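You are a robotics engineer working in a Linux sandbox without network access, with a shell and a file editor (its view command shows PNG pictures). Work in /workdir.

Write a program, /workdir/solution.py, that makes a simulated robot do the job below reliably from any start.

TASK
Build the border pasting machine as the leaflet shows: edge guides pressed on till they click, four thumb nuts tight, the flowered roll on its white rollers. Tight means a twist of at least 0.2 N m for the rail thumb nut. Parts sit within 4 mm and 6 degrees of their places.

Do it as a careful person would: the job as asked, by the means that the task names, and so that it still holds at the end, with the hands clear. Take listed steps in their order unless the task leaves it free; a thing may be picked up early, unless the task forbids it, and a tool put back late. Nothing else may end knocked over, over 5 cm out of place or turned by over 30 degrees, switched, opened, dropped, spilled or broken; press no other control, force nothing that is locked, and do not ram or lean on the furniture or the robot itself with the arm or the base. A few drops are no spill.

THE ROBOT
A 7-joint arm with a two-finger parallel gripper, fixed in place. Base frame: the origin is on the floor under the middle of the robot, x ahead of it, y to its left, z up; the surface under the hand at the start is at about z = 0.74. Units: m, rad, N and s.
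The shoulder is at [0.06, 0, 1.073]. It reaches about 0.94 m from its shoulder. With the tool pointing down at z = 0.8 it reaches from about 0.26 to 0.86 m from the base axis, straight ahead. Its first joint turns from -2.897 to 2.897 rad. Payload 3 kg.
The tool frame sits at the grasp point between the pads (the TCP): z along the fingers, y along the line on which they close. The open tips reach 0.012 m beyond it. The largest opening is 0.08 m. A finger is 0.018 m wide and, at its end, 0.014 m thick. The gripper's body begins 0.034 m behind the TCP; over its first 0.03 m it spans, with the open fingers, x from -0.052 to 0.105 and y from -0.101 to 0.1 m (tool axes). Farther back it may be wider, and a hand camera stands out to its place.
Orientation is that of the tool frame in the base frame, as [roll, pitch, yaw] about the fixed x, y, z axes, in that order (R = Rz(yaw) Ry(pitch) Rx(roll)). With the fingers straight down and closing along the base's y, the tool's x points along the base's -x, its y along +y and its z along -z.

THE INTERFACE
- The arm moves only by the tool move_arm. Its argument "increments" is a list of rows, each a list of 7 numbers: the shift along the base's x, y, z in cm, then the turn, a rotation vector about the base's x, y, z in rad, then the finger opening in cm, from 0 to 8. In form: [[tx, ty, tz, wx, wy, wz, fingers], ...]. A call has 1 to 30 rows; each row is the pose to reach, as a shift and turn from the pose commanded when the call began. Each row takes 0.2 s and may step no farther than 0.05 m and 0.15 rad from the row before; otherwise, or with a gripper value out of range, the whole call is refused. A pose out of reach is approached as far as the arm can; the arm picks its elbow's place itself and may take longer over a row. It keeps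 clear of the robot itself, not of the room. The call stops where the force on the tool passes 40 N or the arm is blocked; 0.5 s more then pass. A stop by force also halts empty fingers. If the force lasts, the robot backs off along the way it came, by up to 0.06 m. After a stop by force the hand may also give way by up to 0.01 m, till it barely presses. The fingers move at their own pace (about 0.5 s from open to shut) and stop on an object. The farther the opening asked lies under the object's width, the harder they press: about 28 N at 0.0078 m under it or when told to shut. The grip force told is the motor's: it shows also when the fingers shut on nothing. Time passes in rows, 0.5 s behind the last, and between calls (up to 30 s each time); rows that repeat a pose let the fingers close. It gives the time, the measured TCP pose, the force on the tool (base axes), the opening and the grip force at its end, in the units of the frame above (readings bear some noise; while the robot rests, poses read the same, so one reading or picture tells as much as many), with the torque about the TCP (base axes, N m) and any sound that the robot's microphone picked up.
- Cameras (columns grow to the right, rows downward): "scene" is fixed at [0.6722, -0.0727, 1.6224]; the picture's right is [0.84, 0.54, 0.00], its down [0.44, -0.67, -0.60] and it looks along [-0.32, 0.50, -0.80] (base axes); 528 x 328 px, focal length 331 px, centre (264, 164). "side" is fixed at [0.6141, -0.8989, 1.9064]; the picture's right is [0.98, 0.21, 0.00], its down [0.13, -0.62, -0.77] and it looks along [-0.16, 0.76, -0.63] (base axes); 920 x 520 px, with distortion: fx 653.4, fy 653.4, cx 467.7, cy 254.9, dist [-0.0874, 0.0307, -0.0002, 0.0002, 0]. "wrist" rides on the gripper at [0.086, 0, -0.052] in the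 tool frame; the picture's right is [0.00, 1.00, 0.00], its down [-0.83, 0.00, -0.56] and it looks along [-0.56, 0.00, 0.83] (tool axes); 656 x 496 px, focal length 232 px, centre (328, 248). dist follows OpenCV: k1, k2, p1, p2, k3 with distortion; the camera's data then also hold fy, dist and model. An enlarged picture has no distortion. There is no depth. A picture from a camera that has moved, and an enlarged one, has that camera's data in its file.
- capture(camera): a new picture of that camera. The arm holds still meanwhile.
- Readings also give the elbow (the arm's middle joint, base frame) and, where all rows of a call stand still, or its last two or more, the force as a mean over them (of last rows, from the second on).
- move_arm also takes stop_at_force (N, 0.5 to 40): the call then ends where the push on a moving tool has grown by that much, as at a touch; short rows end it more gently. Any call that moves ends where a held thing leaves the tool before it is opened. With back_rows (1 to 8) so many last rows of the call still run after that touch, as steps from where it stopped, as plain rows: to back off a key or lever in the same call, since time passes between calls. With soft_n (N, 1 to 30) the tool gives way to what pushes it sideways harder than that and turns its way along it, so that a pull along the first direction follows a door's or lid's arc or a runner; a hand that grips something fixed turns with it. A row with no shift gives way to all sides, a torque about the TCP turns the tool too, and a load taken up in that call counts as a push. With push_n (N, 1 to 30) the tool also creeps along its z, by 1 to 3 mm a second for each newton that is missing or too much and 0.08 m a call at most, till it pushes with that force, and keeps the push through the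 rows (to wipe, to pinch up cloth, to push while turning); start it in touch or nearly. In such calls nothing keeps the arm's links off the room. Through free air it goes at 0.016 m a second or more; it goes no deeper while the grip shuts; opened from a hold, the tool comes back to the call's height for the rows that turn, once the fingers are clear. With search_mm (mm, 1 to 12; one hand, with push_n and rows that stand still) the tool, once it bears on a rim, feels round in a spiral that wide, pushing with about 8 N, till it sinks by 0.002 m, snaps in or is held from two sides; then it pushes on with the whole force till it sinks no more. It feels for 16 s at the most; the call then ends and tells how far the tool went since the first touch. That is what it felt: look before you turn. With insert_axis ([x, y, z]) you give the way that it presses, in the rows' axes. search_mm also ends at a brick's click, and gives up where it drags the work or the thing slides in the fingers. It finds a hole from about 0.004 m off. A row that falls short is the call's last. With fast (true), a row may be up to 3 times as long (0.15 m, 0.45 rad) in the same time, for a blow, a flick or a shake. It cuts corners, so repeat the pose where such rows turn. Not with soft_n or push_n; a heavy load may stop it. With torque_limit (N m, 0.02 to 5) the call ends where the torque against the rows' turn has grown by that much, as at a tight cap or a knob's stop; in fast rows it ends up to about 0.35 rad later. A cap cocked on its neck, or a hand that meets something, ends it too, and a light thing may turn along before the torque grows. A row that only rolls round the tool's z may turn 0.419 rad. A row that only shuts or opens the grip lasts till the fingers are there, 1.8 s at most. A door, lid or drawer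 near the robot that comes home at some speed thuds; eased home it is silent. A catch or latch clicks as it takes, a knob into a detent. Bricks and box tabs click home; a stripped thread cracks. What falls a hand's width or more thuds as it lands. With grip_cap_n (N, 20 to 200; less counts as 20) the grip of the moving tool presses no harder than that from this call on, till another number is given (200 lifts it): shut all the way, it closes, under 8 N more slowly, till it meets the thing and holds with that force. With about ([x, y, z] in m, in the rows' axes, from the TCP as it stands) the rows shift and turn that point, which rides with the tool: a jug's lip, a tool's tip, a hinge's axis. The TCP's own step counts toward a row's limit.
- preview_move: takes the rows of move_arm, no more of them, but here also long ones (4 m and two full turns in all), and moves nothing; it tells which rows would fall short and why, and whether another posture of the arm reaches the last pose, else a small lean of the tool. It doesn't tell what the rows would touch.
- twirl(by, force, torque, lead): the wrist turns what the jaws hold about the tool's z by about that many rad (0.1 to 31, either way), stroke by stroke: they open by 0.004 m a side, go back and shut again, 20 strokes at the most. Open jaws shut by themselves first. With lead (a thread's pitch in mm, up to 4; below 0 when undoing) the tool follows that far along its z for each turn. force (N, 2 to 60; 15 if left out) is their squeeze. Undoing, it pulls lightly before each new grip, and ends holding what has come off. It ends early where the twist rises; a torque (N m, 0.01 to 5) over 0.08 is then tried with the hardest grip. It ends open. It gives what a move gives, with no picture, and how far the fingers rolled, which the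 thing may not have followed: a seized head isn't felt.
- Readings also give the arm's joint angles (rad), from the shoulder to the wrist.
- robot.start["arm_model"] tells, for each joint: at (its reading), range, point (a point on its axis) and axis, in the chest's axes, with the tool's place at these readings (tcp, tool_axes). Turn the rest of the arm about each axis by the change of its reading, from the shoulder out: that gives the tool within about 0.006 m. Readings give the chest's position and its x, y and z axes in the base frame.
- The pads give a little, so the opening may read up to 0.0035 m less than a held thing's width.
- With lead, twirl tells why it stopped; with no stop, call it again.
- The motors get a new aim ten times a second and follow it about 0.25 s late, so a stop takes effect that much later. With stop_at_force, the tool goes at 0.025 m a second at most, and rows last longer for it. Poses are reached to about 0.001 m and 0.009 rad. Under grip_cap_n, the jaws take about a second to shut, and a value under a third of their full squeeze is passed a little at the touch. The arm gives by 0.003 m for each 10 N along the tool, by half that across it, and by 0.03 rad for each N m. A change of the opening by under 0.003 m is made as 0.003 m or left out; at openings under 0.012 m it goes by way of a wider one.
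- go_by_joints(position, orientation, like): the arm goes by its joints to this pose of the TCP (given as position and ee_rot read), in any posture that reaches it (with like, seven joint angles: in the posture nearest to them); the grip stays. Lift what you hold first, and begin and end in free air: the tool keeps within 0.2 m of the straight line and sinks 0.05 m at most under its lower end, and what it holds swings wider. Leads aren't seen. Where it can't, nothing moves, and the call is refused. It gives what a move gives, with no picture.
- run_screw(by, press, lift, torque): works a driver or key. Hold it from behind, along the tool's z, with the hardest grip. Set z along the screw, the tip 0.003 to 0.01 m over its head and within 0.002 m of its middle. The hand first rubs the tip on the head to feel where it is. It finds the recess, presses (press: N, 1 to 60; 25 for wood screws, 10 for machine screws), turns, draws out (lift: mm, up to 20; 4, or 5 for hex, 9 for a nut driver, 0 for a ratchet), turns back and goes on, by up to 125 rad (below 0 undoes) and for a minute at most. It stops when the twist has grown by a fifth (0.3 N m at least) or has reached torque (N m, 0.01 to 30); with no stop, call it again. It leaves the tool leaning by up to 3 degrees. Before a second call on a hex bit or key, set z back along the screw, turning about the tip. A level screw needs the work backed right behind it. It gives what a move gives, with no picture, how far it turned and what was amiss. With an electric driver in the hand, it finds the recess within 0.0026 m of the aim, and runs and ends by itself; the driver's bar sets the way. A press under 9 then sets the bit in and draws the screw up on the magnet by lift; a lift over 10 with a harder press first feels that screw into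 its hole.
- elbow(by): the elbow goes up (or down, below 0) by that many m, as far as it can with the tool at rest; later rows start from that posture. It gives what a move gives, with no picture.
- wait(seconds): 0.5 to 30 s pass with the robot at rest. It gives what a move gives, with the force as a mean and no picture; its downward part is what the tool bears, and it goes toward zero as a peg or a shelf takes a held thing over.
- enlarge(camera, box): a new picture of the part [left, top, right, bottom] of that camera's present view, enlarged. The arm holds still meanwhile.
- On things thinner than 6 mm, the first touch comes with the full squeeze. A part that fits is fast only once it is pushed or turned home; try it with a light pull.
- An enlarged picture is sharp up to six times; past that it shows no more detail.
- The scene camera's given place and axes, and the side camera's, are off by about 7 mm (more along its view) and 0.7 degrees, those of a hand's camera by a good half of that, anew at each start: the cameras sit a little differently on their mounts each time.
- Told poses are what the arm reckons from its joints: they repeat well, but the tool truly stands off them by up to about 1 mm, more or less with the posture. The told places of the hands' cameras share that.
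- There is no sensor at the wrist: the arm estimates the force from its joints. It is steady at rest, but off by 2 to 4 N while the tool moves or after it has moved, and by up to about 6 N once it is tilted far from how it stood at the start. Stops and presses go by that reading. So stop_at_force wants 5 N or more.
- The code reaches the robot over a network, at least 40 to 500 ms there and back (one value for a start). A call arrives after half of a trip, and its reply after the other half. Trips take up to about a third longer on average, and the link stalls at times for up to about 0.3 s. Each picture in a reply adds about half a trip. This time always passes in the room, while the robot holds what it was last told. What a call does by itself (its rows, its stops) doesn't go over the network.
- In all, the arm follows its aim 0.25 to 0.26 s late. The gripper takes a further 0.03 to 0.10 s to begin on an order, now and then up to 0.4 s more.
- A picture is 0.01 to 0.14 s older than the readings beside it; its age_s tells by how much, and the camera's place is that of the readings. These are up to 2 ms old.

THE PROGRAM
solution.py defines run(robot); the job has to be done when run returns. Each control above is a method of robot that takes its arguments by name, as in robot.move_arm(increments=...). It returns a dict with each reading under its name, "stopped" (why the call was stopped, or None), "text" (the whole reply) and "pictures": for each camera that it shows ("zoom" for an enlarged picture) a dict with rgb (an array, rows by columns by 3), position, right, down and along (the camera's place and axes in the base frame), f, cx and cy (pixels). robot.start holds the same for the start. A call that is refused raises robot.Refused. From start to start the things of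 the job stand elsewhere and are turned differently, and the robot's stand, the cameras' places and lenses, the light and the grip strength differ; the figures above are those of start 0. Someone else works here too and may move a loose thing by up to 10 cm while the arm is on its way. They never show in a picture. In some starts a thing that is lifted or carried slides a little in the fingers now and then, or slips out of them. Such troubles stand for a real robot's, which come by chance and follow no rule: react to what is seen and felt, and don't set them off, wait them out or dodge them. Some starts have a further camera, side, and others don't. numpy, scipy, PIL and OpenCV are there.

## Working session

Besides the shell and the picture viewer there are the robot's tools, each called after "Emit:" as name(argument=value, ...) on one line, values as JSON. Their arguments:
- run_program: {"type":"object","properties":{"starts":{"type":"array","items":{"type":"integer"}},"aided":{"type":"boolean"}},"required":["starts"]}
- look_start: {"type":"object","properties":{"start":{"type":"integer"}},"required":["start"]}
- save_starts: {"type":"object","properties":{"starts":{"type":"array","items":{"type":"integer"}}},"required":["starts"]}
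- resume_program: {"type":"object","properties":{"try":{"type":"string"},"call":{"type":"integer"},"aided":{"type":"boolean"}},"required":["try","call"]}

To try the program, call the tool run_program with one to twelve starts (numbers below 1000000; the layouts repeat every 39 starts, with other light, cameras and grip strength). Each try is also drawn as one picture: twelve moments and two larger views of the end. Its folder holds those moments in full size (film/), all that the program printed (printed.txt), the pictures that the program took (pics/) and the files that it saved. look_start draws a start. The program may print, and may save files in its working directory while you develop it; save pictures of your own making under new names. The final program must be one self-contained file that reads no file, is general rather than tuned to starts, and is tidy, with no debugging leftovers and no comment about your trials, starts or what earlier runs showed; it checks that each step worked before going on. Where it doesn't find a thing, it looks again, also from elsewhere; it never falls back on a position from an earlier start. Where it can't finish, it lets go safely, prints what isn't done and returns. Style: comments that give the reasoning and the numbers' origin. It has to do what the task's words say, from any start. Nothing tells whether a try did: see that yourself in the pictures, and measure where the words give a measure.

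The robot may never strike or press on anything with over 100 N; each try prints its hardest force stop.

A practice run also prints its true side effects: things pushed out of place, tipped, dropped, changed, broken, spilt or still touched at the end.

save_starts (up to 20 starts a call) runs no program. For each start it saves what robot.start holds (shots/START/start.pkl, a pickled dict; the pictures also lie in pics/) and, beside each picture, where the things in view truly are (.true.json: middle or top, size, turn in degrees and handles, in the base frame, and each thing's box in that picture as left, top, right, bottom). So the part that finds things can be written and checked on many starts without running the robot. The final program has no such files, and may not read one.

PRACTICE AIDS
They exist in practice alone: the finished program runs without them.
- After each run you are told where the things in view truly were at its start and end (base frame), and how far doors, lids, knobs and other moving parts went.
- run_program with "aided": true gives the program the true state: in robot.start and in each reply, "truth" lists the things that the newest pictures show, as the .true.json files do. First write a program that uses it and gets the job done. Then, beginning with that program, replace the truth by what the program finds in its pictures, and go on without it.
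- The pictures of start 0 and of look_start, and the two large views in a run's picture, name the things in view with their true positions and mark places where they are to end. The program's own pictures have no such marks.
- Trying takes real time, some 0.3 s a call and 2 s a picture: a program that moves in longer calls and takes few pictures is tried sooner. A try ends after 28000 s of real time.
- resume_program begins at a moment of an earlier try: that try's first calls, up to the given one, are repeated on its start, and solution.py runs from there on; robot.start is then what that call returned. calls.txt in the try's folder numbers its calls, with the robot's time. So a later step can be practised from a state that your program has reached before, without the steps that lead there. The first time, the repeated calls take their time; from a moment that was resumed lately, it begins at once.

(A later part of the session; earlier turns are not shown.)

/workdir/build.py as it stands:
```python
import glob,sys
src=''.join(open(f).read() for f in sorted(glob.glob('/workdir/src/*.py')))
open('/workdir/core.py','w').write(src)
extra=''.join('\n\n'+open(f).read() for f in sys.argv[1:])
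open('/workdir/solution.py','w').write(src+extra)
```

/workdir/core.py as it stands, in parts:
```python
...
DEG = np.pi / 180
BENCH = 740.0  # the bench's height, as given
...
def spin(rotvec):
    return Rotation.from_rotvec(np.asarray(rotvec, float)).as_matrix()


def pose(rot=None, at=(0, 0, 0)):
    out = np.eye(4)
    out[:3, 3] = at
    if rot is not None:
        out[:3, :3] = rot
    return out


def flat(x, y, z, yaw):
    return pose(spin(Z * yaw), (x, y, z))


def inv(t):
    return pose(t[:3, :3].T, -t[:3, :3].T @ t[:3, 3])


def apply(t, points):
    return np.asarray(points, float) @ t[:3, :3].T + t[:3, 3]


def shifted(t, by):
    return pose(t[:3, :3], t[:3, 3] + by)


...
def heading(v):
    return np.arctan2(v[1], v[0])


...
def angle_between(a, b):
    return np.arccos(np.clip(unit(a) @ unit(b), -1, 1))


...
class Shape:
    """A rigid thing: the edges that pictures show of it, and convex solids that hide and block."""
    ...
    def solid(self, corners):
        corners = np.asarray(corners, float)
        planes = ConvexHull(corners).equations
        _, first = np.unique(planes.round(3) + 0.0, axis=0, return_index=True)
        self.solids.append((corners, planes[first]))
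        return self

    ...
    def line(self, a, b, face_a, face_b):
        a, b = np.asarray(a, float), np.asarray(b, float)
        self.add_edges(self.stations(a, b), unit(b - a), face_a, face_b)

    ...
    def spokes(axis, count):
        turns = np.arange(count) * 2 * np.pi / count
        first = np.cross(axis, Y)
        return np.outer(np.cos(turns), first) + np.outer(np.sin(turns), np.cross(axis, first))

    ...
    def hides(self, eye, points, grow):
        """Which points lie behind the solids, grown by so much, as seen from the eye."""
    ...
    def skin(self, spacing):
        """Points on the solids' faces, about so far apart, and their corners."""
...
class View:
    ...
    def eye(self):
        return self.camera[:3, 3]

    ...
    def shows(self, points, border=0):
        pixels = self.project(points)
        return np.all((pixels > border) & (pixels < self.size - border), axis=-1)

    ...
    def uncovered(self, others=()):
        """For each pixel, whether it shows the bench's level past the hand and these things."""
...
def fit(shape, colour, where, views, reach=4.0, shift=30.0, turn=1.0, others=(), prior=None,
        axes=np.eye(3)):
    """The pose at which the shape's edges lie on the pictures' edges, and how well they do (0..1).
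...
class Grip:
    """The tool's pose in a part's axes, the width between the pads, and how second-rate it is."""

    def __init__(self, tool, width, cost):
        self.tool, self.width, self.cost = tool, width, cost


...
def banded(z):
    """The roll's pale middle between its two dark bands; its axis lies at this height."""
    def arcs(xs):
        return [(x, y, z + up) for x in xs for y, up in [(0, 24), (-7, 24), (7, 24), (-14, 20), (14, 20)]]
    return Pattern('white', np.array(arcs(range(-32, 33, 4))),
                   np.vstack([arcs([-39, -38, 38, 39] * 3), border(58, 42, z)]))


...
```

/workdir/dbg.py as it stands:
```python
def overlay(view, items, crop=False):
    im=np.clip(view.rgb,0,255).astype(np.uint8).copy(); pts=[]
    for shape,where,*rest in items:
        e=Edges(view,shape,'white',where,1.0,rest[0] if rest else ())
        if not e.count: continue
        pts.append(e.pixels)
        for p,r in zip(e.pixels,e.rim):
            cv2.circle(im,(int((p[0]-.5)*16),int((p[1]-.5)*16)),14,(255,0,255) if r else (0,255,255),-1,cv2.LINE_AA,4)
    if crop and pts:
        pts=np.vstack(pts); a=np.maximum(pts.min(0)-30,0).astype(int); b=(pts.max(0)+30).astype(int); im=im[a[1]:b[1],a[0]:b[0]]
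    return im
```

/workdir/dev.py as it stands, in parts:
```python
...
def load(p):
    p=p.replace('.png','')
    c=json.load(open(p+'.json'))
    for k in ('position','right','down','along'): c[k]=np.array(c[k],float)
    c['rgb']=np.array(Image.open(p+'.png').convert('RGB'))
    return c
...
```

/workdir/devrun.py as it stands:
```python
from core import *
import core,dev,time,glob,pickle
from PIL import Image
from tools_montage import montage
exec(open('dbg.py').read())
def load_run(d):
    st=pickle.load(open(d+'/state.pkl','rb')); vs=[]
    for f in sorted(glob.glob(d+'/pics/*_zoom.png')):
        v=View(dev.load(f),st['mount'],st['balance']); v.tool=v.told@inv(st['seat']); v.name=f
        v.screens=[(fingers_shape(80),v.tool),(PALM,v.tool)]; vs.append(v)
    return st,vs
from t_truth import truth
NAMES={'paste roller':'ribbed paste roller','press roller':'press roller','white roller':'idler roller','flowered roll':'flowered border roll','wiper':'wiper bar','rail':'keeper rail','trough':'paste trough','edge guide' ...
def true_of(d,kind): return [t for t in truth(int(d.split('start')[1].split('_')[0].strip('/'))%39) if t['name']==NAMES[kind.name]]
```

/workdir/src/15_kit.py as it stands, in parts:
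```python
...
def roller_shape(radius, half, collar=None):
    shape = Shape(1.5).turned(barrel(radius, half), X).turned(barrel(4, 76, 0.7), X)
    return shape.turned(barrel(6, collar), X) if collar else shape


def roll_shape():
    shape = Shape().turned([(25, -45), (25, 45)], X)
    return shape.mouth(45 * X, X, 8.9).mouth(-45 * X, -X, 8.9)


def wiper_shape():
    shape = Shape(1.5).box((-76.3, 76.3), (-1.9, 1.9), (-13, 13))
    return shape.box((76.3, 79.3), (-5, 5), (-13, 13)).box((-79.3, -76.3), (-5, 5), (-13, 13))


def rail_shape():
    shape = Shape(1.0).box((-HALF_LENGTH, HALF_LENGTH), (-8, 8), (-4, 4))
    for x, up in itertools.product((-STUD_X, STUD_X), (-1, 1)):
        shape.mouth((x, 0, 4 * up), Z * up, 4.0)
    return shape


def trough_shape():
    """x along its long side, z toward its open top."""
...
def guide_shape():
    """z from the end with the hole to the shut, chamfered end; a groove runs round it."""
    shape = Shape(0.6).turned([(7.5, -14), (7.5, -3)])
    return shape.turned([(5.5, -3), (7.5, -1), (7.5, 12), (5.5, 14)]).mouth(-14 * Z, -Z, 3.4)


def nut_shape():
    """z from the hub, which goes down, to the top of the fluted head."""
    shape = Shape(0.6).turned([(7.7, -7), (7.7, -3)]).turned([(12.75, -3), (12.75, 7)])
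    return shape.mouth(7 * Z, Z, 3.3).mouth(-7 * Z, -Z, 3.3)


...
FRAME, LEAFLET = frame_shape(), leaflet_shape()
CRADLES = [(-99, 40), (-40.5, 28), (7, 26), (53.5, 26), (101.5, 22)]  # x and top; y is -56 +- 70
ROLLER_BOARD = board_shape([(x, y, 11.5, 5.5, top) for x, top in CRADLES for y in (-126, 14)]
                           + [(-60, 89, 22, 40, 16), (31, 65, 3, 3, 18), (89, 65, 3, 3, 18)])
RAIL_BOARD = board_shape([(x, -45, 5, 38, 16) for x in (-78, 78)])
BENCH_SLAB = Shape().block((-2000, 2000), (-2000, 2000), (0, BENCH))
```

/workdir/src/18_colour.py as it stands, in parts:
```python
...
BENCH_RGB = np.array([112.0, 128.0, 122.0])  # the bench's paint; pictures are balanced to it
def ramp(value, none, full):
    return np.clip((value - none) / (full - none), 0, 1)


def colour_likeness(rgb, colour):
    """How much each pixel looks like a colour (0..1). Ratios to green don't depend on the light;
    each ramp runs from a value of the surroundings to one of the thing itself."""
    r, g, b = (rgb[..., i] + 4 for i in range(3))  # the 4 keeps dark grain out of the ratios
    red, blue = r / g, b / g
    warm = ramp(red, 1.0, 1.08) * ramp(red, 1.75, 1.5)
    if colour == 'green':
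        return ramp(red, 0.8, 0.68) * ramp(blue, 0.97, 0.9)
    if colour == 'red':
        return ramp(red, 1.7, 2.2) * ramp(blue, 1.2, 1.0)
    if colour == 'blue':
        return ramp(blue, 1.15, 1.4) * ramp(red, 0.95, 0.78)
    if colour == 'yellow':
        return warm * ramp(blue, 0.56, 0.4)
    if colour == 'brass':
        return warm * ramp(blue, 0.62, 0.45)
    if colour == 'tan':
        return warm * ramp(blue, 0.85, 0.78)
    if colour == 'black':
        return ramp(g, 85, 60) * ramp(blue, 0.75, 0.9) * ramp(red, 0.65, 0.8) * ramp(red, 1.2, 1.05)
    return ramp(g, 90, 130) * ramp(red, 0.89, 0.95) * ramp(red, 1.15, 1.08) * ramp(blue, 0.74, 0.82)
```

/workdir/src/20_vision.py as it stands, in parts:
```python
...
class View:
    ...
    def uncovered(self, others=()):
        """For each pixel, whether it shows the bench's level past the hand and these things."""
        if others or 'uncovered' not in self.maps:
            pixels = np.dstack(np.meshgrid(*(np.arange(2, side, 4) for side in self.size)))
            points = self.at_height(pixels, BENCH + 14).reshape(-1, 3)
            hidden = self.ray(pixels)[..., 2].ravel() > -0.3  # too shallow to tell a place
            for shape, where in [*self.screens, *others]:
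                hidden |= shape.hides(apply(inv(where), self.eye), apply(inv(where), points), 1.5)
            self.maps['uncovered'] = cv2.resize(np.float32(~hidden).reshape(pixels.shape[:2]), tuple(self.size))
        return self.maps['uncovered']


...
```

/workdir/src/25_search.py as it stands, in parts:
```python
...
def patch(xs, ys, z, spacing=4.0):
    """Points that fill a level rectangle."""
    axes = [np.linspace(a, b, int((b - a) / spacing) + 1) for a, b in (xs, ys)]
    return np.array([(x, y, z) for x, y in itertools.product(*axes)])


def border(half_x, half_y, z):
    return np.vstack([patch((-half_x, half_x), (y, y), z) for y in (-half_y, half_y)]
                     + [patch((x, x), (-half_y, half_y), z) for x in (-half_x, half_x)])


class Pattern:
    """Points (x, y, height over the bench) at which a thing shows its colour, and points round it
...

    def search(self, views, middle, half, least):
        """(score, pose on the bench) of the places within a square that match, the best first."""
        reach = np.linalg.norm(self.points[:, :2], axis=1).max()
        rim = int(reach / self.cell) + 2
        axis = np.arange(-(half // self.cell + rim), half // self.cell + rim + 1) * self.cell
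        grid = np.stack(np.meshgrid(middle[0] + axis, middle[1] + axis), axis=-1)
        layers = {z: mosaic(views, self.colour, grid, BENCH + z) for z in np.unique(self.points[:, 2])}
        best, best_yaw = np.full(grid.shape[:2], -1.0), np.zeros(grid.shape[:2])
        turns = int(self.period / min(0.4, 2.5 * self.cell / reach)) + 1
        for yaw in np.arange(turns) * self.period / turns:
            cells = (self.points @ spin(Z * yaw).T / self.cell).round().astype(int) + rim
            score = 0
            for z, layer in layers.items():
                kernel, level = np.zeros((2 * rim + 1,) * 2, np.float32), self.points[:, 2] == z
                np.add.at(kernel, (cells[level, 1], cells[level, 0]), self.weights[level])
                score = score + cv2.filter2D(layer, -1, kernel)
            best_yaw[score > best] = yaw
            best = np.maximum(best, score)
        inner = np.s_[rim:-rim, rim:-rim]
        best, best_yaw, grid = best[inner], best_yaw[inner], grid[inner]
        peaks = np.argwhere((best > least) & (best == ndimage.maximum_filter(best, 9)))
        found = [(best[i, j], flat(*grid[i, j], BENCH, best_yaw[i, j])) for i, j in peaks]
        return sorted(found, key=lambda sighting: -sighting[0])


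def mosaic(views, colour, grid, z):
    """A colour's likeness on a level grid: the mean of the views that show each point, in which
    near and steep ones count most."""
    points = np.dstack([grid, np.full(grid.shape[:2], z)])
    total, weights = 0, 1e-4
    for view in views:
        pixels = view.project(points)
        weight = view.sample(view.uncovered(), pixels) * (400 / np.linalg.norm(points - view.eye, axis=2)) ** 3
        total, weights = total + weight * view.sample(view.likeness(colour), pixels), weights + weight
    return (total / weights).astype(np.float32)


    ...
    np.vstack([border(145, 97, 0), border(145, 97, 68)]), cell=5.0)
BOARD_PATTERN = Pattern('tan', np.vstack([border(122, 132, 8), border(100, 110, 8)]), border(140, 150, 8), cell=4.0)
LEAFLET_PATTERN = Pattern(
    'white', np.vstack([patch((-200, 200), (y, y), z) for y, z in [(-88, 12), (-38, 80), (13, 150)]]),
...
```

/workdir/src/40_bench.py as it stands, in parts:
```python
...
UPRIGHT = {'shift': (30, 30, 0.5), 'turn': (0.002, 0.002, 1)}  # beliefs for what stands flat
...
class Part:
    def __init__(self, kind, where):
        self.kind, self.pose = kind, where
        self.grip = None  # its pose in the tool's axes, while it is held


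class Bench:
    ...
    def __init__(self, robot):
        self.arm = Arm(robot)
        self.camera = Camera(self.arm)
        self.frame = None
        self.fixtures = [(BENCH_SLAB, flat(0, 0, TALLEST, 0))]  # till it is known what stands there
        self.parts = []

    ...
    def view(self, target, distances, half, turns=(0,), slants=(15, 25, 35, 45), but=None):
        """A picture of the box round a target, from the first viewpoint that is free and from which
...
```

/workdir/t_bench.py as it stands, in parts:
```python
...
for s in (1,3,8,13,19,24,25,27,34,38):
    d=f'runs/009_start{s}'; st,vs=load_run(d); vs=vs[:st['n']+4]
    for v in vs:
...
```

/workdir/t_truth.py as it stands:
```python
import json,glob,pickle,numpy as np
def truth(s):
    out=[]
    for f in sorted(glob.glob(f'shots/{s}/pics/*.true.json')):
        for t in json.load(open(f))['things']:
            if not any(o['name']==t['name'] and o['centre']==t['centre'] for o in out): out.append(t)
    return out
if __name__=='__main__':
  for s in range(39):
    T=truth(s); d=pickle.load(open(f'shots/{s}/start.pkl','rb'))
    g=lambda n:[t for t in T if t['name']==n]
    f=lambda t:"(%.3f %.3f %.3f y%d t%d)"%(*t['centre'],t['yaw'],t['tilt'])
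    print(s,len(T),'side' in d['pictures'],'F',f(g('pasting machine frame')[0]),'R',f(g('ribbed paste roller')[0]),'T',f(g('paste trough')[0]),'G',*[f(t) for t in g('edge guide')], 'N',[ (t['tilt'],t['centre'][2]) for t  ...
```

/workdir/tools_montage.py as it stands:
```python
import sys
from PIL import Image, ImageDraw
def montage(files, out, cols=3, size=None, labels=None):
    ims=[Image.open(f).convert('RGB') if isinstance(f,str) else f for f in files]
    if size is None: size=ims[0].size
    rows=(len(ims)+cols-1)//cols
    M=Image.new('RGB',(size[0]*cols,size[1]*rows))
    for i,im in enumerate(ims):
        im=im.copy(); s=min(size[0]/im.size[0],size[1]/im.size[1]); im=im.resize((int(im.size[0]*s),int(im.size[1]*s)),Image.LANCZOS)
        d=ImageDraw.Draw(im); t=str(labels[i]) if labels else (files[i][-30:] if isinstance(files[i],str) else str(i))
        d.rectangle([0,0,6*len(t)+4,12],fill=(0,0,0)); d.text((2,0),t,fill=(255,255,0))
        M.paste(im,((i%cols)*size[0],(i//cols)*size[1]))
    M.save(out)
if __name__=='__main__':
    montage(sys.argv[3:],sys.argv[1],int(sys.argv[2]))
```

View /workdir/v/a.png

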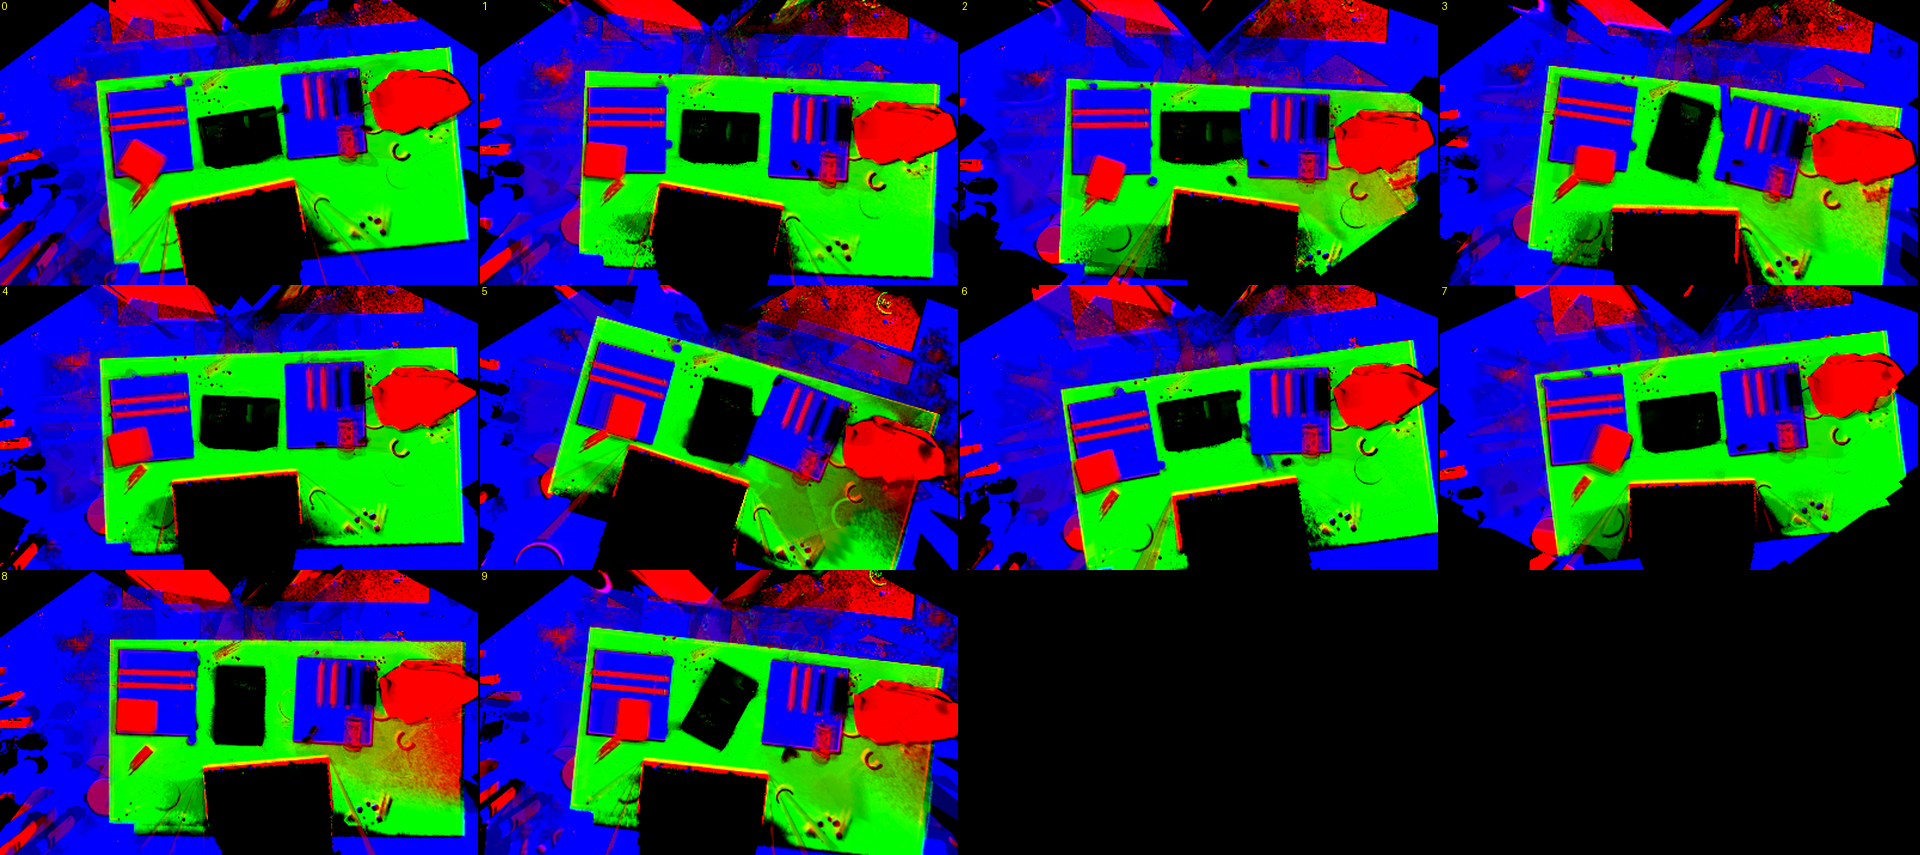

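```bash
cd /workdir && python - <<'E'
p='src/25_search.py'; s=open(p).read()
a=s.index('    def search(self'); b=s.index('def mosaic(')
s=s[:a]+'''    def search(self, views, area, half, least):
        """(score, pose on the bench) of the places that match, the best first. The area is a
        rectangle with these half sides round a pose."""
        reach = np.linalg.norm(self.points[:, :2], axis=1).max()
        rim = int(reach / self.cell) + 2
        grid = level_grid(area, np.array(half) + rim * self.cell, self.cell)
        layers = {z: mosaic(views, self.colour, grid, BENCH + z) for z in np.unique(self.points[:, 2])}
        best, best_yaw = np.full(grid.shape[:2], -1.0), np.zeros(grid.shape[:2])
        turns = int(self.period / min(0.4, 2.5 * self.cell / reach)) + 1
        for yaw in np.arange(turns) * self.period / turns:
            cells = (self.points @ spin(Z * yaw).T / self.cell).round().astype(int) + rim
            score = 0
            for z, layer in layers.items():
                kernel, level = np.zeros((2 * rim + 1,) * 2, np.float32), self.points[:, 2] == z
                np.add.at(kernel, (cells[level, 1], cells[level, 0]), self.weights[level])
                score = score + cv2.filter2D(layer, -1, kernel)
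            best_yaw[score > best] = yaw + heading(area[:3, 0])
            best = np.maximum(best, score)
        inner = np.s_[rim:-rim, rim:-rim]
        best, best_yaw, grid = best[inner], best_yaw[inner], grid[inner]
        peaks = np.argwhere((best > least) & (best == ndimage.maximum_filter(best, 9)))
        found = [(best[i, j], flat(*grid[i, j], BENCH, best_yaw[i, j])) for i, j in peaks]
        return sorted(found, key=lambda sighting: -sighting[0])


def level_grid(area, half, cell):
    steps = np.dstack(np.meshgrid(*(np.arange(-side, side + cell, cell) for side in half)))
    return area[:2, 3] + steps @ spin(Z * heading(area[:3, 0]))[:2, :2].T


'''+s[b:]
s=s.replace("BOARD_PATTERN = Pattern('tan', np.vstack([border(122, 132, 8), border(100, 110, 8)]), border(140, 150, 8), cell=4.0)\n","")
open(p,'w').write(s)

p='src/18_colour.py'; s=open(p).read()
s=s.replace("""    return ramp(g, 90, 130) *""","""    if colour == 'bench':
        off = np.abs(np.array([red, blue]).T - BENCH_RGB[::2] / BENCH_RGB[1]).T
        return np.float32(ramp(off.max(0), 0.065, 0.04) * ramp(g, 60, 80))
    if colour == 'cloth':
        return ramp(g, 135, 155) * ramp(red, 0.92, 0.96) * ramp(blue, 0.8, 0.88)
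    return ramp(g, 90, 130) *""")
open(p,'w').write(s)

p='src/15_kit.py'; s=open(p).read()
s=s.replace("""BENCH_SLAB =""","""BENCH_SLAB =""")
open(p,'w').write(s)
E
cat > src/28_kinds.py <<'E'


# ---------------------------------------------------------------- kinds of parts

TIP = 12.0                          # the fingers' reach beyond the TCP
DOWN = np.diag([1.0, -1.0, -1.0])   # the tool pointing down, its camera toward +x
ON_SIDE = spin(Y * np.pi / 2)       # lays a part's z along x


def turns_about(axis, degrees):
    return [pose(spin(axis * angle * DEG)) for angle in degrees]


def combined(first, second):
    return [a @ b for a in first for b in second]


END_FOR_END = turns_about(Z, (0, 180))
EITHER_WAY_UP = combined(END_FOR_END, turns_about(X, (0, 180)))
ROLLING = combined(END_FOR_END, turns_about(X, range(-30, 31, 5)))
SPINNING = turns_about(Z, range(0, 360, 10))
ANY_AXIS = [pose(spin(Z * 2.4 * k) @ spin(Y * np.arccos(1 - k / 20))) for k in range(41)]  # 32 deg apart


class Grip:
    """The tool's pose in a part's axes, the width between the pads, and how second-rate it is."""

    def __init__(self, tool, width, cost):
        self.tool, self.width, self.cost = tool, width, cost


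def pinches(places, width, depths, leans=(0, 8, -8, 16, -16, 25, -25), about=np.eye(4), cost=0.0):
    """Grips from above that close along y, then turned by `about`; the first place and depth are
    the best. A depth is how far the tips reach past the place, a lean lowers the camera's side."""
    grips = []
    for (i, place), (j, depth), lean in itertools.product(enumerate(places), enumerate(depths), leans):
        rot = spin(Y * lean * DEG) @ DOWN
        grips.append(Grip(about @ pose(rot, place + (depth - TIP) * rot[:, 2]), width,
                          cost + 0.7 * i + j + abs(lean - leans[0]) / 10))
    return grips


class Kind:
    """`sights` pairs the patterns by which a part is found with its poses over a pattern's place.
    `twins` are the turns that leave it as it was, `axis` is the one about which it is round,
    and `guesses` are the turns to try when it is looked at closely."""

    def __init__(self, name, count, shape, colour, sights, grips, twins, axis=None, guesses=(np.eye(4),)):
        self.name, self.count, self.shape, self.colour, self.sights = name, count, shape, colour, sights
        self.grips, self.twins, self.axis, self.guesses = grips, np.array(twins), axis, guesses
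        self.skin = shape.skin(4.0)
        self.half = np.abs(self.skin).max(0)

    def squared(self, where):
        """The pose of a round part, spun so that its y is level."""
        if self.axis is None:
            return where
        axis = where[:3, :3] @ self.axis
        level = np.cross(Z, axis)
        if np.linalg.norm(level) < 0.02:
            return where
        turn = np.arctan2(np.cross(where[:3, 1], level) @ axis, where[:3, 1] @ level)
        return where @ pose(spin(self.axis * turn))


def oblong(colour, inner, outer, z):
    return Pattern(colour, patch((-inner[0], inner[0]), (-inner[1], inner[1]), z, 3), border(*outer, z))


def rings(radii, z):
    return np.vstack([radius * Shape.spokes(Z, 24) + z * Z for radius in radii])


def banded(z):
    """The roll's pale middle between its two dark bands; its axis lies at this height."""
    def arcs(xs):
        return [(x, y, z + up) for x in xs for y, up in [(0, 24), (-7, 24), (7, 24), (-14, 20), (14, 20)]]
    return Pattern('white', np.array(arcs(range(-32, 33, 4))),
                   np.vstack([arcs([-39, -38, 38, 39] * 3), border(58, 42, z)]))


def along(*stations):
    return [station * X for station in stations]


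def level(z, rot=None):
    return pose(rot, z * Z)


def askew(places, width, depths, cost):
    """Grips across a round part's z, at all angles to it."""
    return [grip for lean in range(-120, 121, 10) if lean
            for grip in pinches(places, width, depths, (lean,), cost=cost)]


PASTE = Kind('paste roller', 1, roller_shape(21.9, 56, 63), 'red',
             [(oblong('red', (52, 17), (68, 31), 36), [level(36), level(26)])],
             pinches(along(0, 15, -15), 43.8, (12, 9, 6)), ROLLING, X)
PRESS = Kind('press roller', 1, roller_shape(10, 63), 'black',
             [(oblong('black', (59, 6), (70, 17), 22), [level(24), level(14)])],
             pinches(along(0, 15, -15), 20, (8, 6, 4.5)), ROLLING, X)
IDLER = Kind('white roller', 2, roller_shape(8, 63), 'white',
             [(oblong('white', (59, 4), (82, 15), 21), [level(22), level(12)])],
             pinches(along(0, 15, -15), 16, (8, 6, 4.5)), ROLLING, X)
ROLL = Kind('flowered roll', 1, roll_shape(), 'white',
            [(banded(33), [level(33)]), (banded(25), [level(25)])],
            pinches(along(0, 10, -10), 50, (12, 9, 6)), ROLLING, X)
WIPER = Kind('wiper', 1, wiper_shape(), 'yellow',
             [(oblong('yellow', (74, 1), (92, 14), 25), [level(24), level(15)]),
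              (oblong('yellow', (74, 10), (88, 20), 11), [level(9, spin(X * np.pi / 2))])],
             pinches([13 * Z + x * X for x in (0, 15, -15)], 3.8, (12, 9, 6.5))
             + pinches(along(0, 15, -15, 30, -30), 26, (5, 3.5), (0, 8, -8), turns_about(X, [90])[0], 3),
             EITHER_WAY_UP, guesses=turns_about(X, range(0, 180, 30)))
RAIL = Kind('rail', 2, rail_shape(), 'white',
            [(oblong('white', (124, 4), (136, 14), 23), [level(20), level(10)])],
            pinches(along(28, 36, 45), 16, (3, 2), (0, 8, -8, 16)), EITHER_WAY_UP)
TROUGH = Kind('trough', 1, trough_shape(), 'white',
              [(oblong('white', (56, 44), (75, 63), 24), [level(20), level(14)])],
              pinches([(x, y, 12.5) for x in (10, 22, 0, 34) for y in (49.5, -49.5)], 3, (13, 10)), END_FOR_END)
GUIDE = Kind('edge guide', 2, guide_shape(), 'blue',
             [(oblong('blue', (10, 4), (21, 15), 13), [level(13, ON_SIDE)])],
             pinches([14 * Z], 15, (16, 13), (0,)) + askew([4 * Z, 0 * Z], 15, (6, 3.5, 1.5), 2),
             SPINNING, Z, ANY_AXIS)
NUT = Kind('thumb nut', 4, nut_shape(), 'brass',
           [(Pattern('brass', rings((6, 8, 10), 16), rings((19, 22), 16), period=0), [level(13)])],
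           pinches([2 * Z], 25.5, (7, 5), (0,)) + askew([2 * Z], 25.5, (6, 3.5, 1.5), 2),
           SPINNING, Z, ANY_AXIS)
KINDS = [TROUGH, RAIL, IDLER, PASTE, PRESS, ROLL, WIPER, GUIDE, NUT]  # look-alikes: the larger first

# Where parts lie on their boards, which tells how the boards lie: kind, x, y and heading.
HOMES = [(ROLLER_BOARD, [(kind, x, -56, np.pi / 2)
                         for kind, (x, _) in zip((PASTE, PRESS, IDLER, IDLER), CRADLES)]),
         (RAIL_BOARD, [(RAIL, 0, -66.6, 0), (RAIL, 0, -23.4, 0)])]
E
cat > src/45_stock.py <<'E'


# ---------------------------------------------------------------- finding the parts

def nearest(views, point, count):
    showing = [view for view in views if view.shows(point, 10)]
    return sorted(showing, key=lambda view: np.linalg.norm(view.eye - point))[:count]


def best_fit(shape, colour, guesses, views, reach, **options):
    return max((fit(shape, colour, guess, views, reach, **options) for guess in guesses),
               key=lambda found: found[1], default=(None, 0.0))


def blobs(mask, least):
    """The connected areas of a mask that have at least so many cells."""
    labels, count = ndimage.label(mask)
    return [labels == k for k in range(1, count + 1) if (labels == k).sum() >= least]


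def bench_top(views, middle):
    """The rectangle that holds all of the bench's paint: its pose and half sides."""
    grid = level_grid(middle, (900, 900), 5)
    paint = ndimage.binary_opening(mosaic(views, 'bench', grid, BENCH) > 0.5, iterations=2)
    centre, sides, degrees = cv2.minAreaRect(np.float32(grid[np.any(blobs(paint, 300), axis=0)]))
    return flat(*centre, BENCH, degrees * DEG), np.array(sides) / 2


def heaps(views, area, half):
    """Mounds over pale areas that are larger than any part. The heap of cloth is 115 high, and its
    sides rise by 1.5 in 1."""
    grid = level_grid(area, half, 4)
    pale = ndimage.binary_closing(mosaic(views, 'cloth', grid, BENCH + 10) > 0.4, iterations=2)
    for blob in blobs(ndimage.binary_opening(pale, np.ones((7, 7))), 1500):
        height = np.minimum(1.5 * 4 * ndimage.distance_transform_edt(np.pad(blob, 1))[1:-1, 1:-1], 115)
        rims = [(cv2.approxPolyDP(cv2.convexHull(np.float32(grid[blob & (height >= z)])), 4, True), z)
                for z in (0, 0.9 * height.max())]
        yield Shape().solid([(x, y, BENCH + z) for rim, z in rims for x, y in rim[:, 0]])


def sightings(kind, views, area, half, known, others):
    """Parts of a kind that the views show where no known part lies, the likeliest first."""
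    places = [(score, place, rests) for pattern, rests in kind.sights
              for score, place in pattern.search(views, area, half, 0.3)]
    found = []
    for score, place, rests in sorted(places, key=lambda sighting: -sighting[0]):
        guesses = [place @ rest for rest in rests]
        middle = guesses[0][:3, 3]
        if len(found) < kind.count + 3 and not any(part.covers(middle) for part in known + found):
            where, quality = best_fit(kind.shape, kind.colour, guesses, nearest(views, middle, 4), 7,
                                      shift=5, turn=0.1, others=others)
            found.append(Part(kind, where, score + quality))
            found[-1].debug = score, quality
    return sorted(found, key=lambda part: -part.score)


def board_pose(board, homes, parts, views, others):
    guesses = [flat(*part.pose[:2, 3], BENCH, heading(part.pose[:3, 0])) @ turn @ inv(flat(x, y, 0, yaw))
               for kind, x, y, yaw in homes for part in parts if part.kind is kind for turn in END_FOR_END]
    return best_fit(board, 'tan', guesses, views, 8, others=others, **UPRIGHT)
E
python - <<'E'
p='/workdir/src/40_bench.py'; s=open(p).read()
s=s.replace('''    def __init__(self, kind, where):
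        self.kind, self.pose = kind, where
        self.grip = None  # its pose in the tool's axes, while it is held
''','''    def __init__(self, kind, where, score=0.0):
        self.kind, self.pose, self.score = kind, where, score
        self.grip = None  # its pose in the tool's axes, while it is held

    def covers(self, point):
        """Whether a point lies in, over or under the part."""
        plumb = apply(inv(self.pose), point + np.outer(np.arange(-30, 31, 3), Z))
        return np.all(np.abs(plumb) < self.kind.half + 3, axis=1).any()
''')
open(p,'w').write(s)
E
python build.py; cat > t_det.py <<'E'
from devrun import *
import sys
for s in sys.argv[1:]:
    d=f'runs/009_start{s}'
    st,vs=load_run(d); vs=vs[:st['n']+4]; t=time.time()
    oth=[(FRAME,st['frame']),(LEAFLET,st['fixtures'][1])]
    for v in vs: v.uncovered(oth)
    area,half=bench_top(vs,st['frame']); hs=list(heaps(vs,area,half))
    parts=[]; line=[]
    for k in KINDS:
        T=np.array([t_['centre'] for t_ in true_of(d,k)])*1000
        f=sightings(k,vs,area,half+10,parts,oth); parts+=f[:k.count]
        def txt(p):
            e=np.linalg.norm(p.pose[:3,3]-T,axis=1).min()
            return '%d/%d'%tuple(100*np.array(p.debug))+('@%.0f'%e if e<20 else 'X')
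        line.append(k.name.split()[0]+' '+' '.join(txt(p) for p in f[:k.count+1]))
    bs=[board_pose(b,h,parts,vs,oth+[(p.kind.shape,p.pose) for p in parts if p.kind.half.max()>40]) for b,h in HOMES]
    print(s,half.round(),len(hs),'; '.join(line),[round(q,2) for _,q in bs],'%.0fs'%(time.time()-t))
    pickle.dump(dict(parts=[(KINDS.index(p.kind),p.pose) for p in parts],boards=[b for b,_ in bs],heaps=[h.solids[0][0] for h in hs],area=area,half=half),open(d+'/stock.pkl','wb'))
E
(python t_det.py 1 3 8 13 19 > /tmp/a.txt 2>&1 & python t_det.py 24 25 27 34 38 > /tmp/b.txt 2>&1; wait); cat /tmp/a.txt /tmp/b.txt
```

```text
1 [326. 597.] 1 trough 85/87@6 58/32X; rail 94/86@1 96/80@2 67/64X; white 94/82@2 94/74@2 69/62X; paste 94/86@2; press 87/89@2 50/69X; flowered 79/82@1 51/33X; wiper 83/93@2 63/73X; edge 98/85@2 91/78@2; thumb 93/74@1 86/73@2 64/92@1 78/60@3 69/38X [0.8, 0.81] 23s
3 [325. 594.] 1 trough 87/69@2 59/33X; rail 93/82@2 93/76@2 90/68X; white 93/90@3 95/82@2 88/60X; paste 94/87@3; press 91/80@3 50/52X; flowered 75/77@1 48/40X; wiper 91/86@2 42/53X; edge 98/81@2 98/79@1; thumb 97/84@3 83/83@2 71/88@2 66/57@5 56/49X [0.96, 0.91] 23s
8 [302. 602.] 1 trough 90/75@1 50/47X; rail 94/72@6 82/81X 94/64@5; white 94/76@3 93/73@2 92/54X; paste 94/61@2; press 88/63@3 39/43X; flowered 74/73@1 68/30X; wiper 86/80@3 33/62X; edge 95/86@1 97/72@2; thumb 88/90@3 89/84@3 74/86@4 54/50@9 50/53X [0.7, 0.65] 21s
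13 [325. 598.] 1 trough 88/75@5 56/39X; rail 94/73@3 95/63@2 60/65X; white 94/75@1 94/73@1 81/58X; paste 90/73@2; press 76/71@1 32/55X; flowered 74/74@3 52/28X; wiper 95/84@3 76/65X; edge 98/73@2 94/66@3; thumb 91/81@2 88/63@3 88/60@1 80/61@2 49/63X [0.67, 0.67] 22s
19 [327. 600.] 1 trough 91/78@5 49/38X; rail 87/95X 94/74@4 93/72@4; white 93/82@3 93/81@2 89/71X; paste 95/83@2; press 81/87@2 40/71X; flowered 78/86@3 52/33X; wiper 87/89@3 69/64X; edge 98/83@3 84/84@3; thumb 88/81@2 87/76@1 77/74@1 69/76@1 56/56X [0.82, 0.74] 21s
24 [324. 596.] 1 trough 88/84@7 47/42X; rail 83/96X 82/93X 96/71@5; white 94/78@2 94/78@1 95/59X; paste 90/80@1; press 74/80@0 47/59X; flowered 72/75@3 73/43X; wiper 97/92@1 78/68X; edge 97/78@1 78/70@3; thumb 81/83@2 71/93@2 86/76@3 83/73@3 57/52X [0.76, 0.24] 23s
25 [326. 596.] 1 trough 93/77@3 41/46X; rail 94/89@2 94/79@2 68/69X; white 94/90@1 94/87@2 92/65X; paste 93/88@2; press 82/85@2 40/61X; flowered 79/84@1 67/21X; wiper 89/88@2 68/63X; edge 98/78@1 96/75@3; thumb 93/90@1 94/89@2 71/90@2 73/59@5 61/48X [0.96, 0.95] 22s
27 [322. 595.] 1 trough 95/68@6 56/30X; rail 84/80X 83/68X 94/53@4; white 95/69@3 94/65@1 94/56X; paste 94/62@1; press 72/62@2 31/48X; flowered 82/71@3 64/15X; wiper 86/86@1 54/55X; edge 97/64@2 93/64@2; thumb 96/75@4 63/69@4 50/74@3 59/52X 49/44@8 [0.69, 0.16] 22s
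34 [323. 597.] 1 trough 93/76@3 41/40X; rail 96/80@1 76/94X 94/74@1; white 93/93@2 94/82@2 94/69X; paste 96/88@2; press 88/82@2 42/62X; flowered 71/78@2 53/37X; wiper 83/92@2 50/67X; edge 95/91@3 98/77@3; thumb 95/91@1 92/92@2 92/87@0 71/89@1 57/36X [0.93, 0.9] 21s
38 [326. 601.] 1 trough 88/70@3 53/37X; rail 94/87@1 93/83@1 75/72X; white 94/86@1 94/85@2 77/61X; paste 93/88@3; press 75/82@2 37/43X; flowered 74/80@3 53/18X; wiper 91/88@1 69/57X; edge 78/69@2 78/69@2; thumb 98/92@1 94/91@1 97/86@0 71/89@1 54/62X [0.89, 0.85] 21s
```

```bash
cd /workdir && python - <<'E'
p='src/20_vision.py'; s=open(p).read()
s=s.replace('''            for shape, where in [*self.screens, *others]:
                hidden |= shape.hides(apply(inv(where), self.eye), apply(inv(where), points), 1.5)''','''            for shape, where in [*self.screens, *others]:
                hidden |= shape.hides(apply(inv(where), self.eye), apply(inv(where), points),
                                      9.0 if shape is LEAFLET else 1.5)  # its place is known least well''')
open(p,'w').write(s)
E
python build.py; cat > t_small.py <<'E'
from devrun import *
import sys
ims=[];labs=[]
for s in sys.argv[2:]:
    d=f'runs/009_start{s}'
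    st,vs=load_run(d); i=st['n']+st['m']+3; sk=pickle.load(open(d+'/stock.pkl','rb'))
    oth=[(FRAME,st['frame'])]
    for name,t,n in st['looks']:
        k=GUIDE if 'guide' in name else NUT; V=vs[i:i+n]; i+=n; c=np.array(t['centre'])*1000
        cand=[p for j,p in sk['parts'] if KINDS[j] is k]; g=min(cand,key=lambda p:np.linalg.norm(p[:3,3]-c))
        if np.linalg.norm(g[:3,3]-c)>15: g=shifted(pose(None,c),np.array([4,4,4]))
        t0=time.time()
        fs=[fit(k.shape,k.colour,g@T,V,6,shift=8,turn=.5,others=()) for T in k.guesses]
        fs.sort(key=lambda f:-f[1]); w,q=fs[0]
        rival=max([q2 for w2,q2 in fs if angle_between(w2[:3,2],w[:3,2])>.3],default=0)
        nsame=sum(angle_between(w2[:3,2],w[:3,2])<.05 and np.linalg.norm(w2[:3,3]-w[:3,3])<.7 for w2,q2 in fs)
        print(s,name[:4],n,'q %.2f rival %.2f same %d'%(q,rival,nsame),'start %.0f'%np.linalg.norm(g[:3,3]-c),'err',(w[:3,3]-c).round(1),'tilt %.0f/%d'%(angle_between(w[:3,2],Z)/DEG,t['tilt']),'%.1fs'%(time.time()-t0))
        if q<.7 or q-rival<.1 or abs(angle_between(w[:3,2],Z)/DEG-t['tilt'])>4:
            for v in V: ims.append(Image.fromarray(overlay(v,[(k.shape,w)],True))); labs.append(f'{s} {q:.2f} {rival:.2f}')
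if ims: montage(ims,sys.argv[1],8,(240,220),labs)
E
(python t_small.py v/a.png 1 3 8 13 19 > /tmp/a.txt 2>&1 & python t_small.py v/b.png 24 25 27 34 38 > /tmp/b.txt 2>&1; wait); cat /tmp/a.txt /tmp/b.txt
```

```text
1 thum 2 q 0.71 rival 0.46 same 3 start 2 err [-0.7  0.2  1.4] tilt 2/0 1.4s
1 thum 2 q 0.76 rival 0.46 same 8 start 3 err [-0.9 -0.2  1.1] tilt 44/44 1.3s
1 thum 2 q 0.74 rival 0.49 same 5 start 1 err [-1.6 -0.   1.4] tilt 2/0 1.3s
1 thum 2 q 0.72 rival 0.49 same 6 start 1 err [-1.2  0.4  1.6] tilt 1/0 1.3s
1 edge 2 q 0.82 rival 0.53 same 7 start 2 err [-1.6  0.4  2. ] tilt 90/91 1.5s
1 edge 2 q 0.92 rival 0.66 same 7 start 2 err [-1.7  0.6  1.7] tilt 90/90 1.3s
3 thum 2 q 0.75 rival 0.53 same 5 start 2 err [-1.8 -0.2  0.2] tilt 1/0 1.4s
3 thum 2 q 0.77 rival 0.54 same 5 start 3 err [-2.7 -0.1  0.1] tilt 1/0 1.4s
3 thum 2 q 0.74 rival 0.53 same 5 start 2 err [-2.2  0.1  0.7] tilt 2/0 1.4s
3 thum 2 q 0.89 rival 0.53 same 2 start 5 err [-1.6 -0.1 -0.5] tilt 90/90 1.3s
3 edge 2 q 0.94 rival 0.73 same 7 start 1 err [-1.3 -0.2  0.2] tilt 91/91 1.3s
3 edge 2 q 0.93 rival 0.70 same 8 start 2 err [-2.1 -0.4  0.4] tilt 91/91 1.5s
8 thum 2 q 0.56 rival 0.43 same 1 start 9 err [-3.6 -0.9 -1. ] tilt 88/90 1.5s
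8 thum 2 q 0.67 rival 0.49 same 5 start 4 err [-2.1  0.9  0.7] tilt 2/0 1.4s
8 thum 2 q 0.48 rival 0.45 same 2 start 3 err [-1.5  0.5  0.5] tilt 4/0 1.3s
8 thum 2 q 0.47 rival 0.46 same 4 start 3 err [-1.5  1.   1.7] tilt 2/0 1.3s
8 edge 2 q 0.72 rival 0.68 same 1 start 1 err [-2.4  0.6  1.8] tilt 90/90 1.5s
8 edge 2 q 0.66 rival 0.58 same 1 start 2 err [-2.2  0.1  2.5] tilt 89/91 1.3s
13 thum 2 q 0.45 rival 0.42 same 1 start 3 err [-0.2 -0.4 -1.6] tilt 2/0 1.3s
13 thum 2 q 0.43 rival 0.41 same 4 start 2 err [ 0.1 -0.7 -0.9] tilt 7/0 1.3s
13 thum 2 q 0.45 rival 0.45 same 4 start 1 err [ 0.8 -0.3 -1. ] tilt 5/0 1.3s
13 thum 2 q 0.60 rival 0.45 same 4 start 2 err [-0.3 -1.2  0.1] tilt 39/39 1.3s
13 edge 2 q 0.76 rival 0.65 same 1 start 2 err [2.  0.8 0.3] tilt 91/91 1.3s
13 edge 2 q 0.78 rival 0.59 same 5 start 3 err [1.8 0.5 0.9] tilt 90/91 1.3s
19 thum 2 q 0.62 rival 0.43 same 4 start 1 err [ 1.5 -0.2 -1.8] tilt 0/0 1.4s
19 thum 2 q 0.58 rival 0.43 same 5 start 1 err [ 1.6  0.1 -1.4] tilt 1/0 1.4s
19 thum 2 q 0.54 rival 0.40 same 5 start 1 err [ 1.2  0.1 -1.7] tilt 2/0 1.4s
19 thum 2 q 0.55 rival 0.39 same 6 start 2 err [ 0.6  0.1 -1.3] tilt 1/0 1.4s
19 edge 2 q 0.79 rival 0.57 same 6 start 3 err [ 0.7  0.1 -1.8] tilt 91/91 1.4s
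19 edge 2 q 0.68 rival 0.45 same 8 start 3 err [ 1.2  0.  -1.4] tilt 90/91 1.3s
24 thum 2 q 0.55 rival 0.38 same 6 start 2 err [ 0.  -0.1 -1.3] tilt 1/0 1.5s
24 thum 2 q 0.56 rival 0.37 same 2 start 3 err [ 0.6 -0.2 -1.1] tilt 1/0 1.4s
24 thum 2 q 0.49 rival 0.45 same 5 start 2 err [ 0.6 -0.2 -2. ] tilt 7/0 1.2s
24 thum 2 q 0.52 rival 0.38 same 2 start 3 err [-0.6 -0.2 -1.2] tilt 1/0 1.3s
24 edge 2 q 0.74 rival 0.54 same 7 start 1 err [-0.7 -0.8 -0.1] tilt 91/91 1.3s
24 edge 2 q 0.69 rival 0.47 same 6 start 3 err [-1.4 -0.1 -0.2] tilt 91/91 1.3s
25 thum 2 q 0.73 rival 0.43 same 6 start 2 err [-1.3  0.5  0.5] tilt 14/14 1.4s
25 thum 2 q 0.75 rival 0.47 same 5 start 2 err [-1.   0.6  0.8] tilt 2/0 1.4s
25 thum 2 q 0.76 rival 0.48 same 5 start 1 err [-0.7  0.1  0.7] tilt 1/0 1.4s
25 thum 2 q 0.87 rival 0.48 same 3 start 5 err [-1.4 -0.2  0.5] tilt 90/90 1.3s
25 edge 2 q 0.81 rival 0.60 same 5 start 1 err [-1.3 -0.4  1.1] tilt 90/90 1.3s
25 edge 2 q 0.93 rival 0.65 same 6 start 3 err [-1.2  0.4  0.5] tilt 90/90 1.3s
27 thum 2 q 0.44 rival 0.41 same 1 start 3 err [0.6 0.1 0.2] tilt 3/0 1.4s
27 thum 2 q 0.38 rival 0.38 same 1 start 7 err [ 2.5  0.3 -2.3] tilt 143/90 1.3s
27 thum 2 q 0.45 rival 0.38 same 3 start 4 err [-1.3 -0.3 -0.2] tilt 2/0 1.3s
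27 thum 2 q 0.42 rival 0.37 same 3 start 4 err [-0.5  0.  -0.1] tilt 5/0 1.3s
27 edge 2 q 0.60 rival 0.47 same 5 start 2 err [-0.6 -0.7  0.5] tilt 92/91 1.2s
27 edge 2 q 0.70 rival 0.63 same 1 start 2 err [-0.2  0.1 -0. ] tilt 91/91 1.2s
34 thum 2 q 0.62 rival 0.49 same 5 start 0 err [-0.1 -0.5  1. ] tilt 2/0 1.2s
34 thum 2 q 0.68 rival 0.51 same 5 start 1 err [-0.2  0.3  1.6] tilt 2/0 1.3s
34 thum 2 q 0.57 rival 0.45 same 5 start 1 err [-0.5  0.2  0.7] tilt 1/0 1.3s
34 thum 2 q 0.61 rival 0.50 same 5 start 2 err [-0.8 -0.1  1.3] tilt 1/0 1.3s
34 edge 2 q 0.77 rival 0.53 same 6 start 3 err [-0.7  0.3  1.9] tilt 91/91 1.3s
34 edge 2 q 0.78 rival 0.68 same 7 start 3 err [-0.3  0.3  1.4] tilt 91/91 1.3s
38 thum 2 q 0.68 rival 0.47 same 5 start 1 err [-0.9 -0.3  0.6] tilt 2/0 1.4s
38 thum 2 q 0.64 rival 0.47 same 5 start 1 err [ 0.2 -0.1  0.1] tilt 1/0 1.4s
38 thum 2 q 0.65 rival 0.48 same 4 start 1 err [ 0.1 -0.8  0.6] tilt 2/0 1.4s
38 thum 2 q 0.69 rival 0.46 same 5 start 0 err [ 0.3 -1.2  0.6] tilt 1/0 1.5s
38 edge 2 q 0.74 rival 0.62 same 8 start 2 err [0.6 0.3 0.7] tilt 91/90 1.5s
38 edge 2 q 0.73 rival 0.62 same 6 start 2 err [0.6 0.1 1.3] tilt 93/91 1.5s
```

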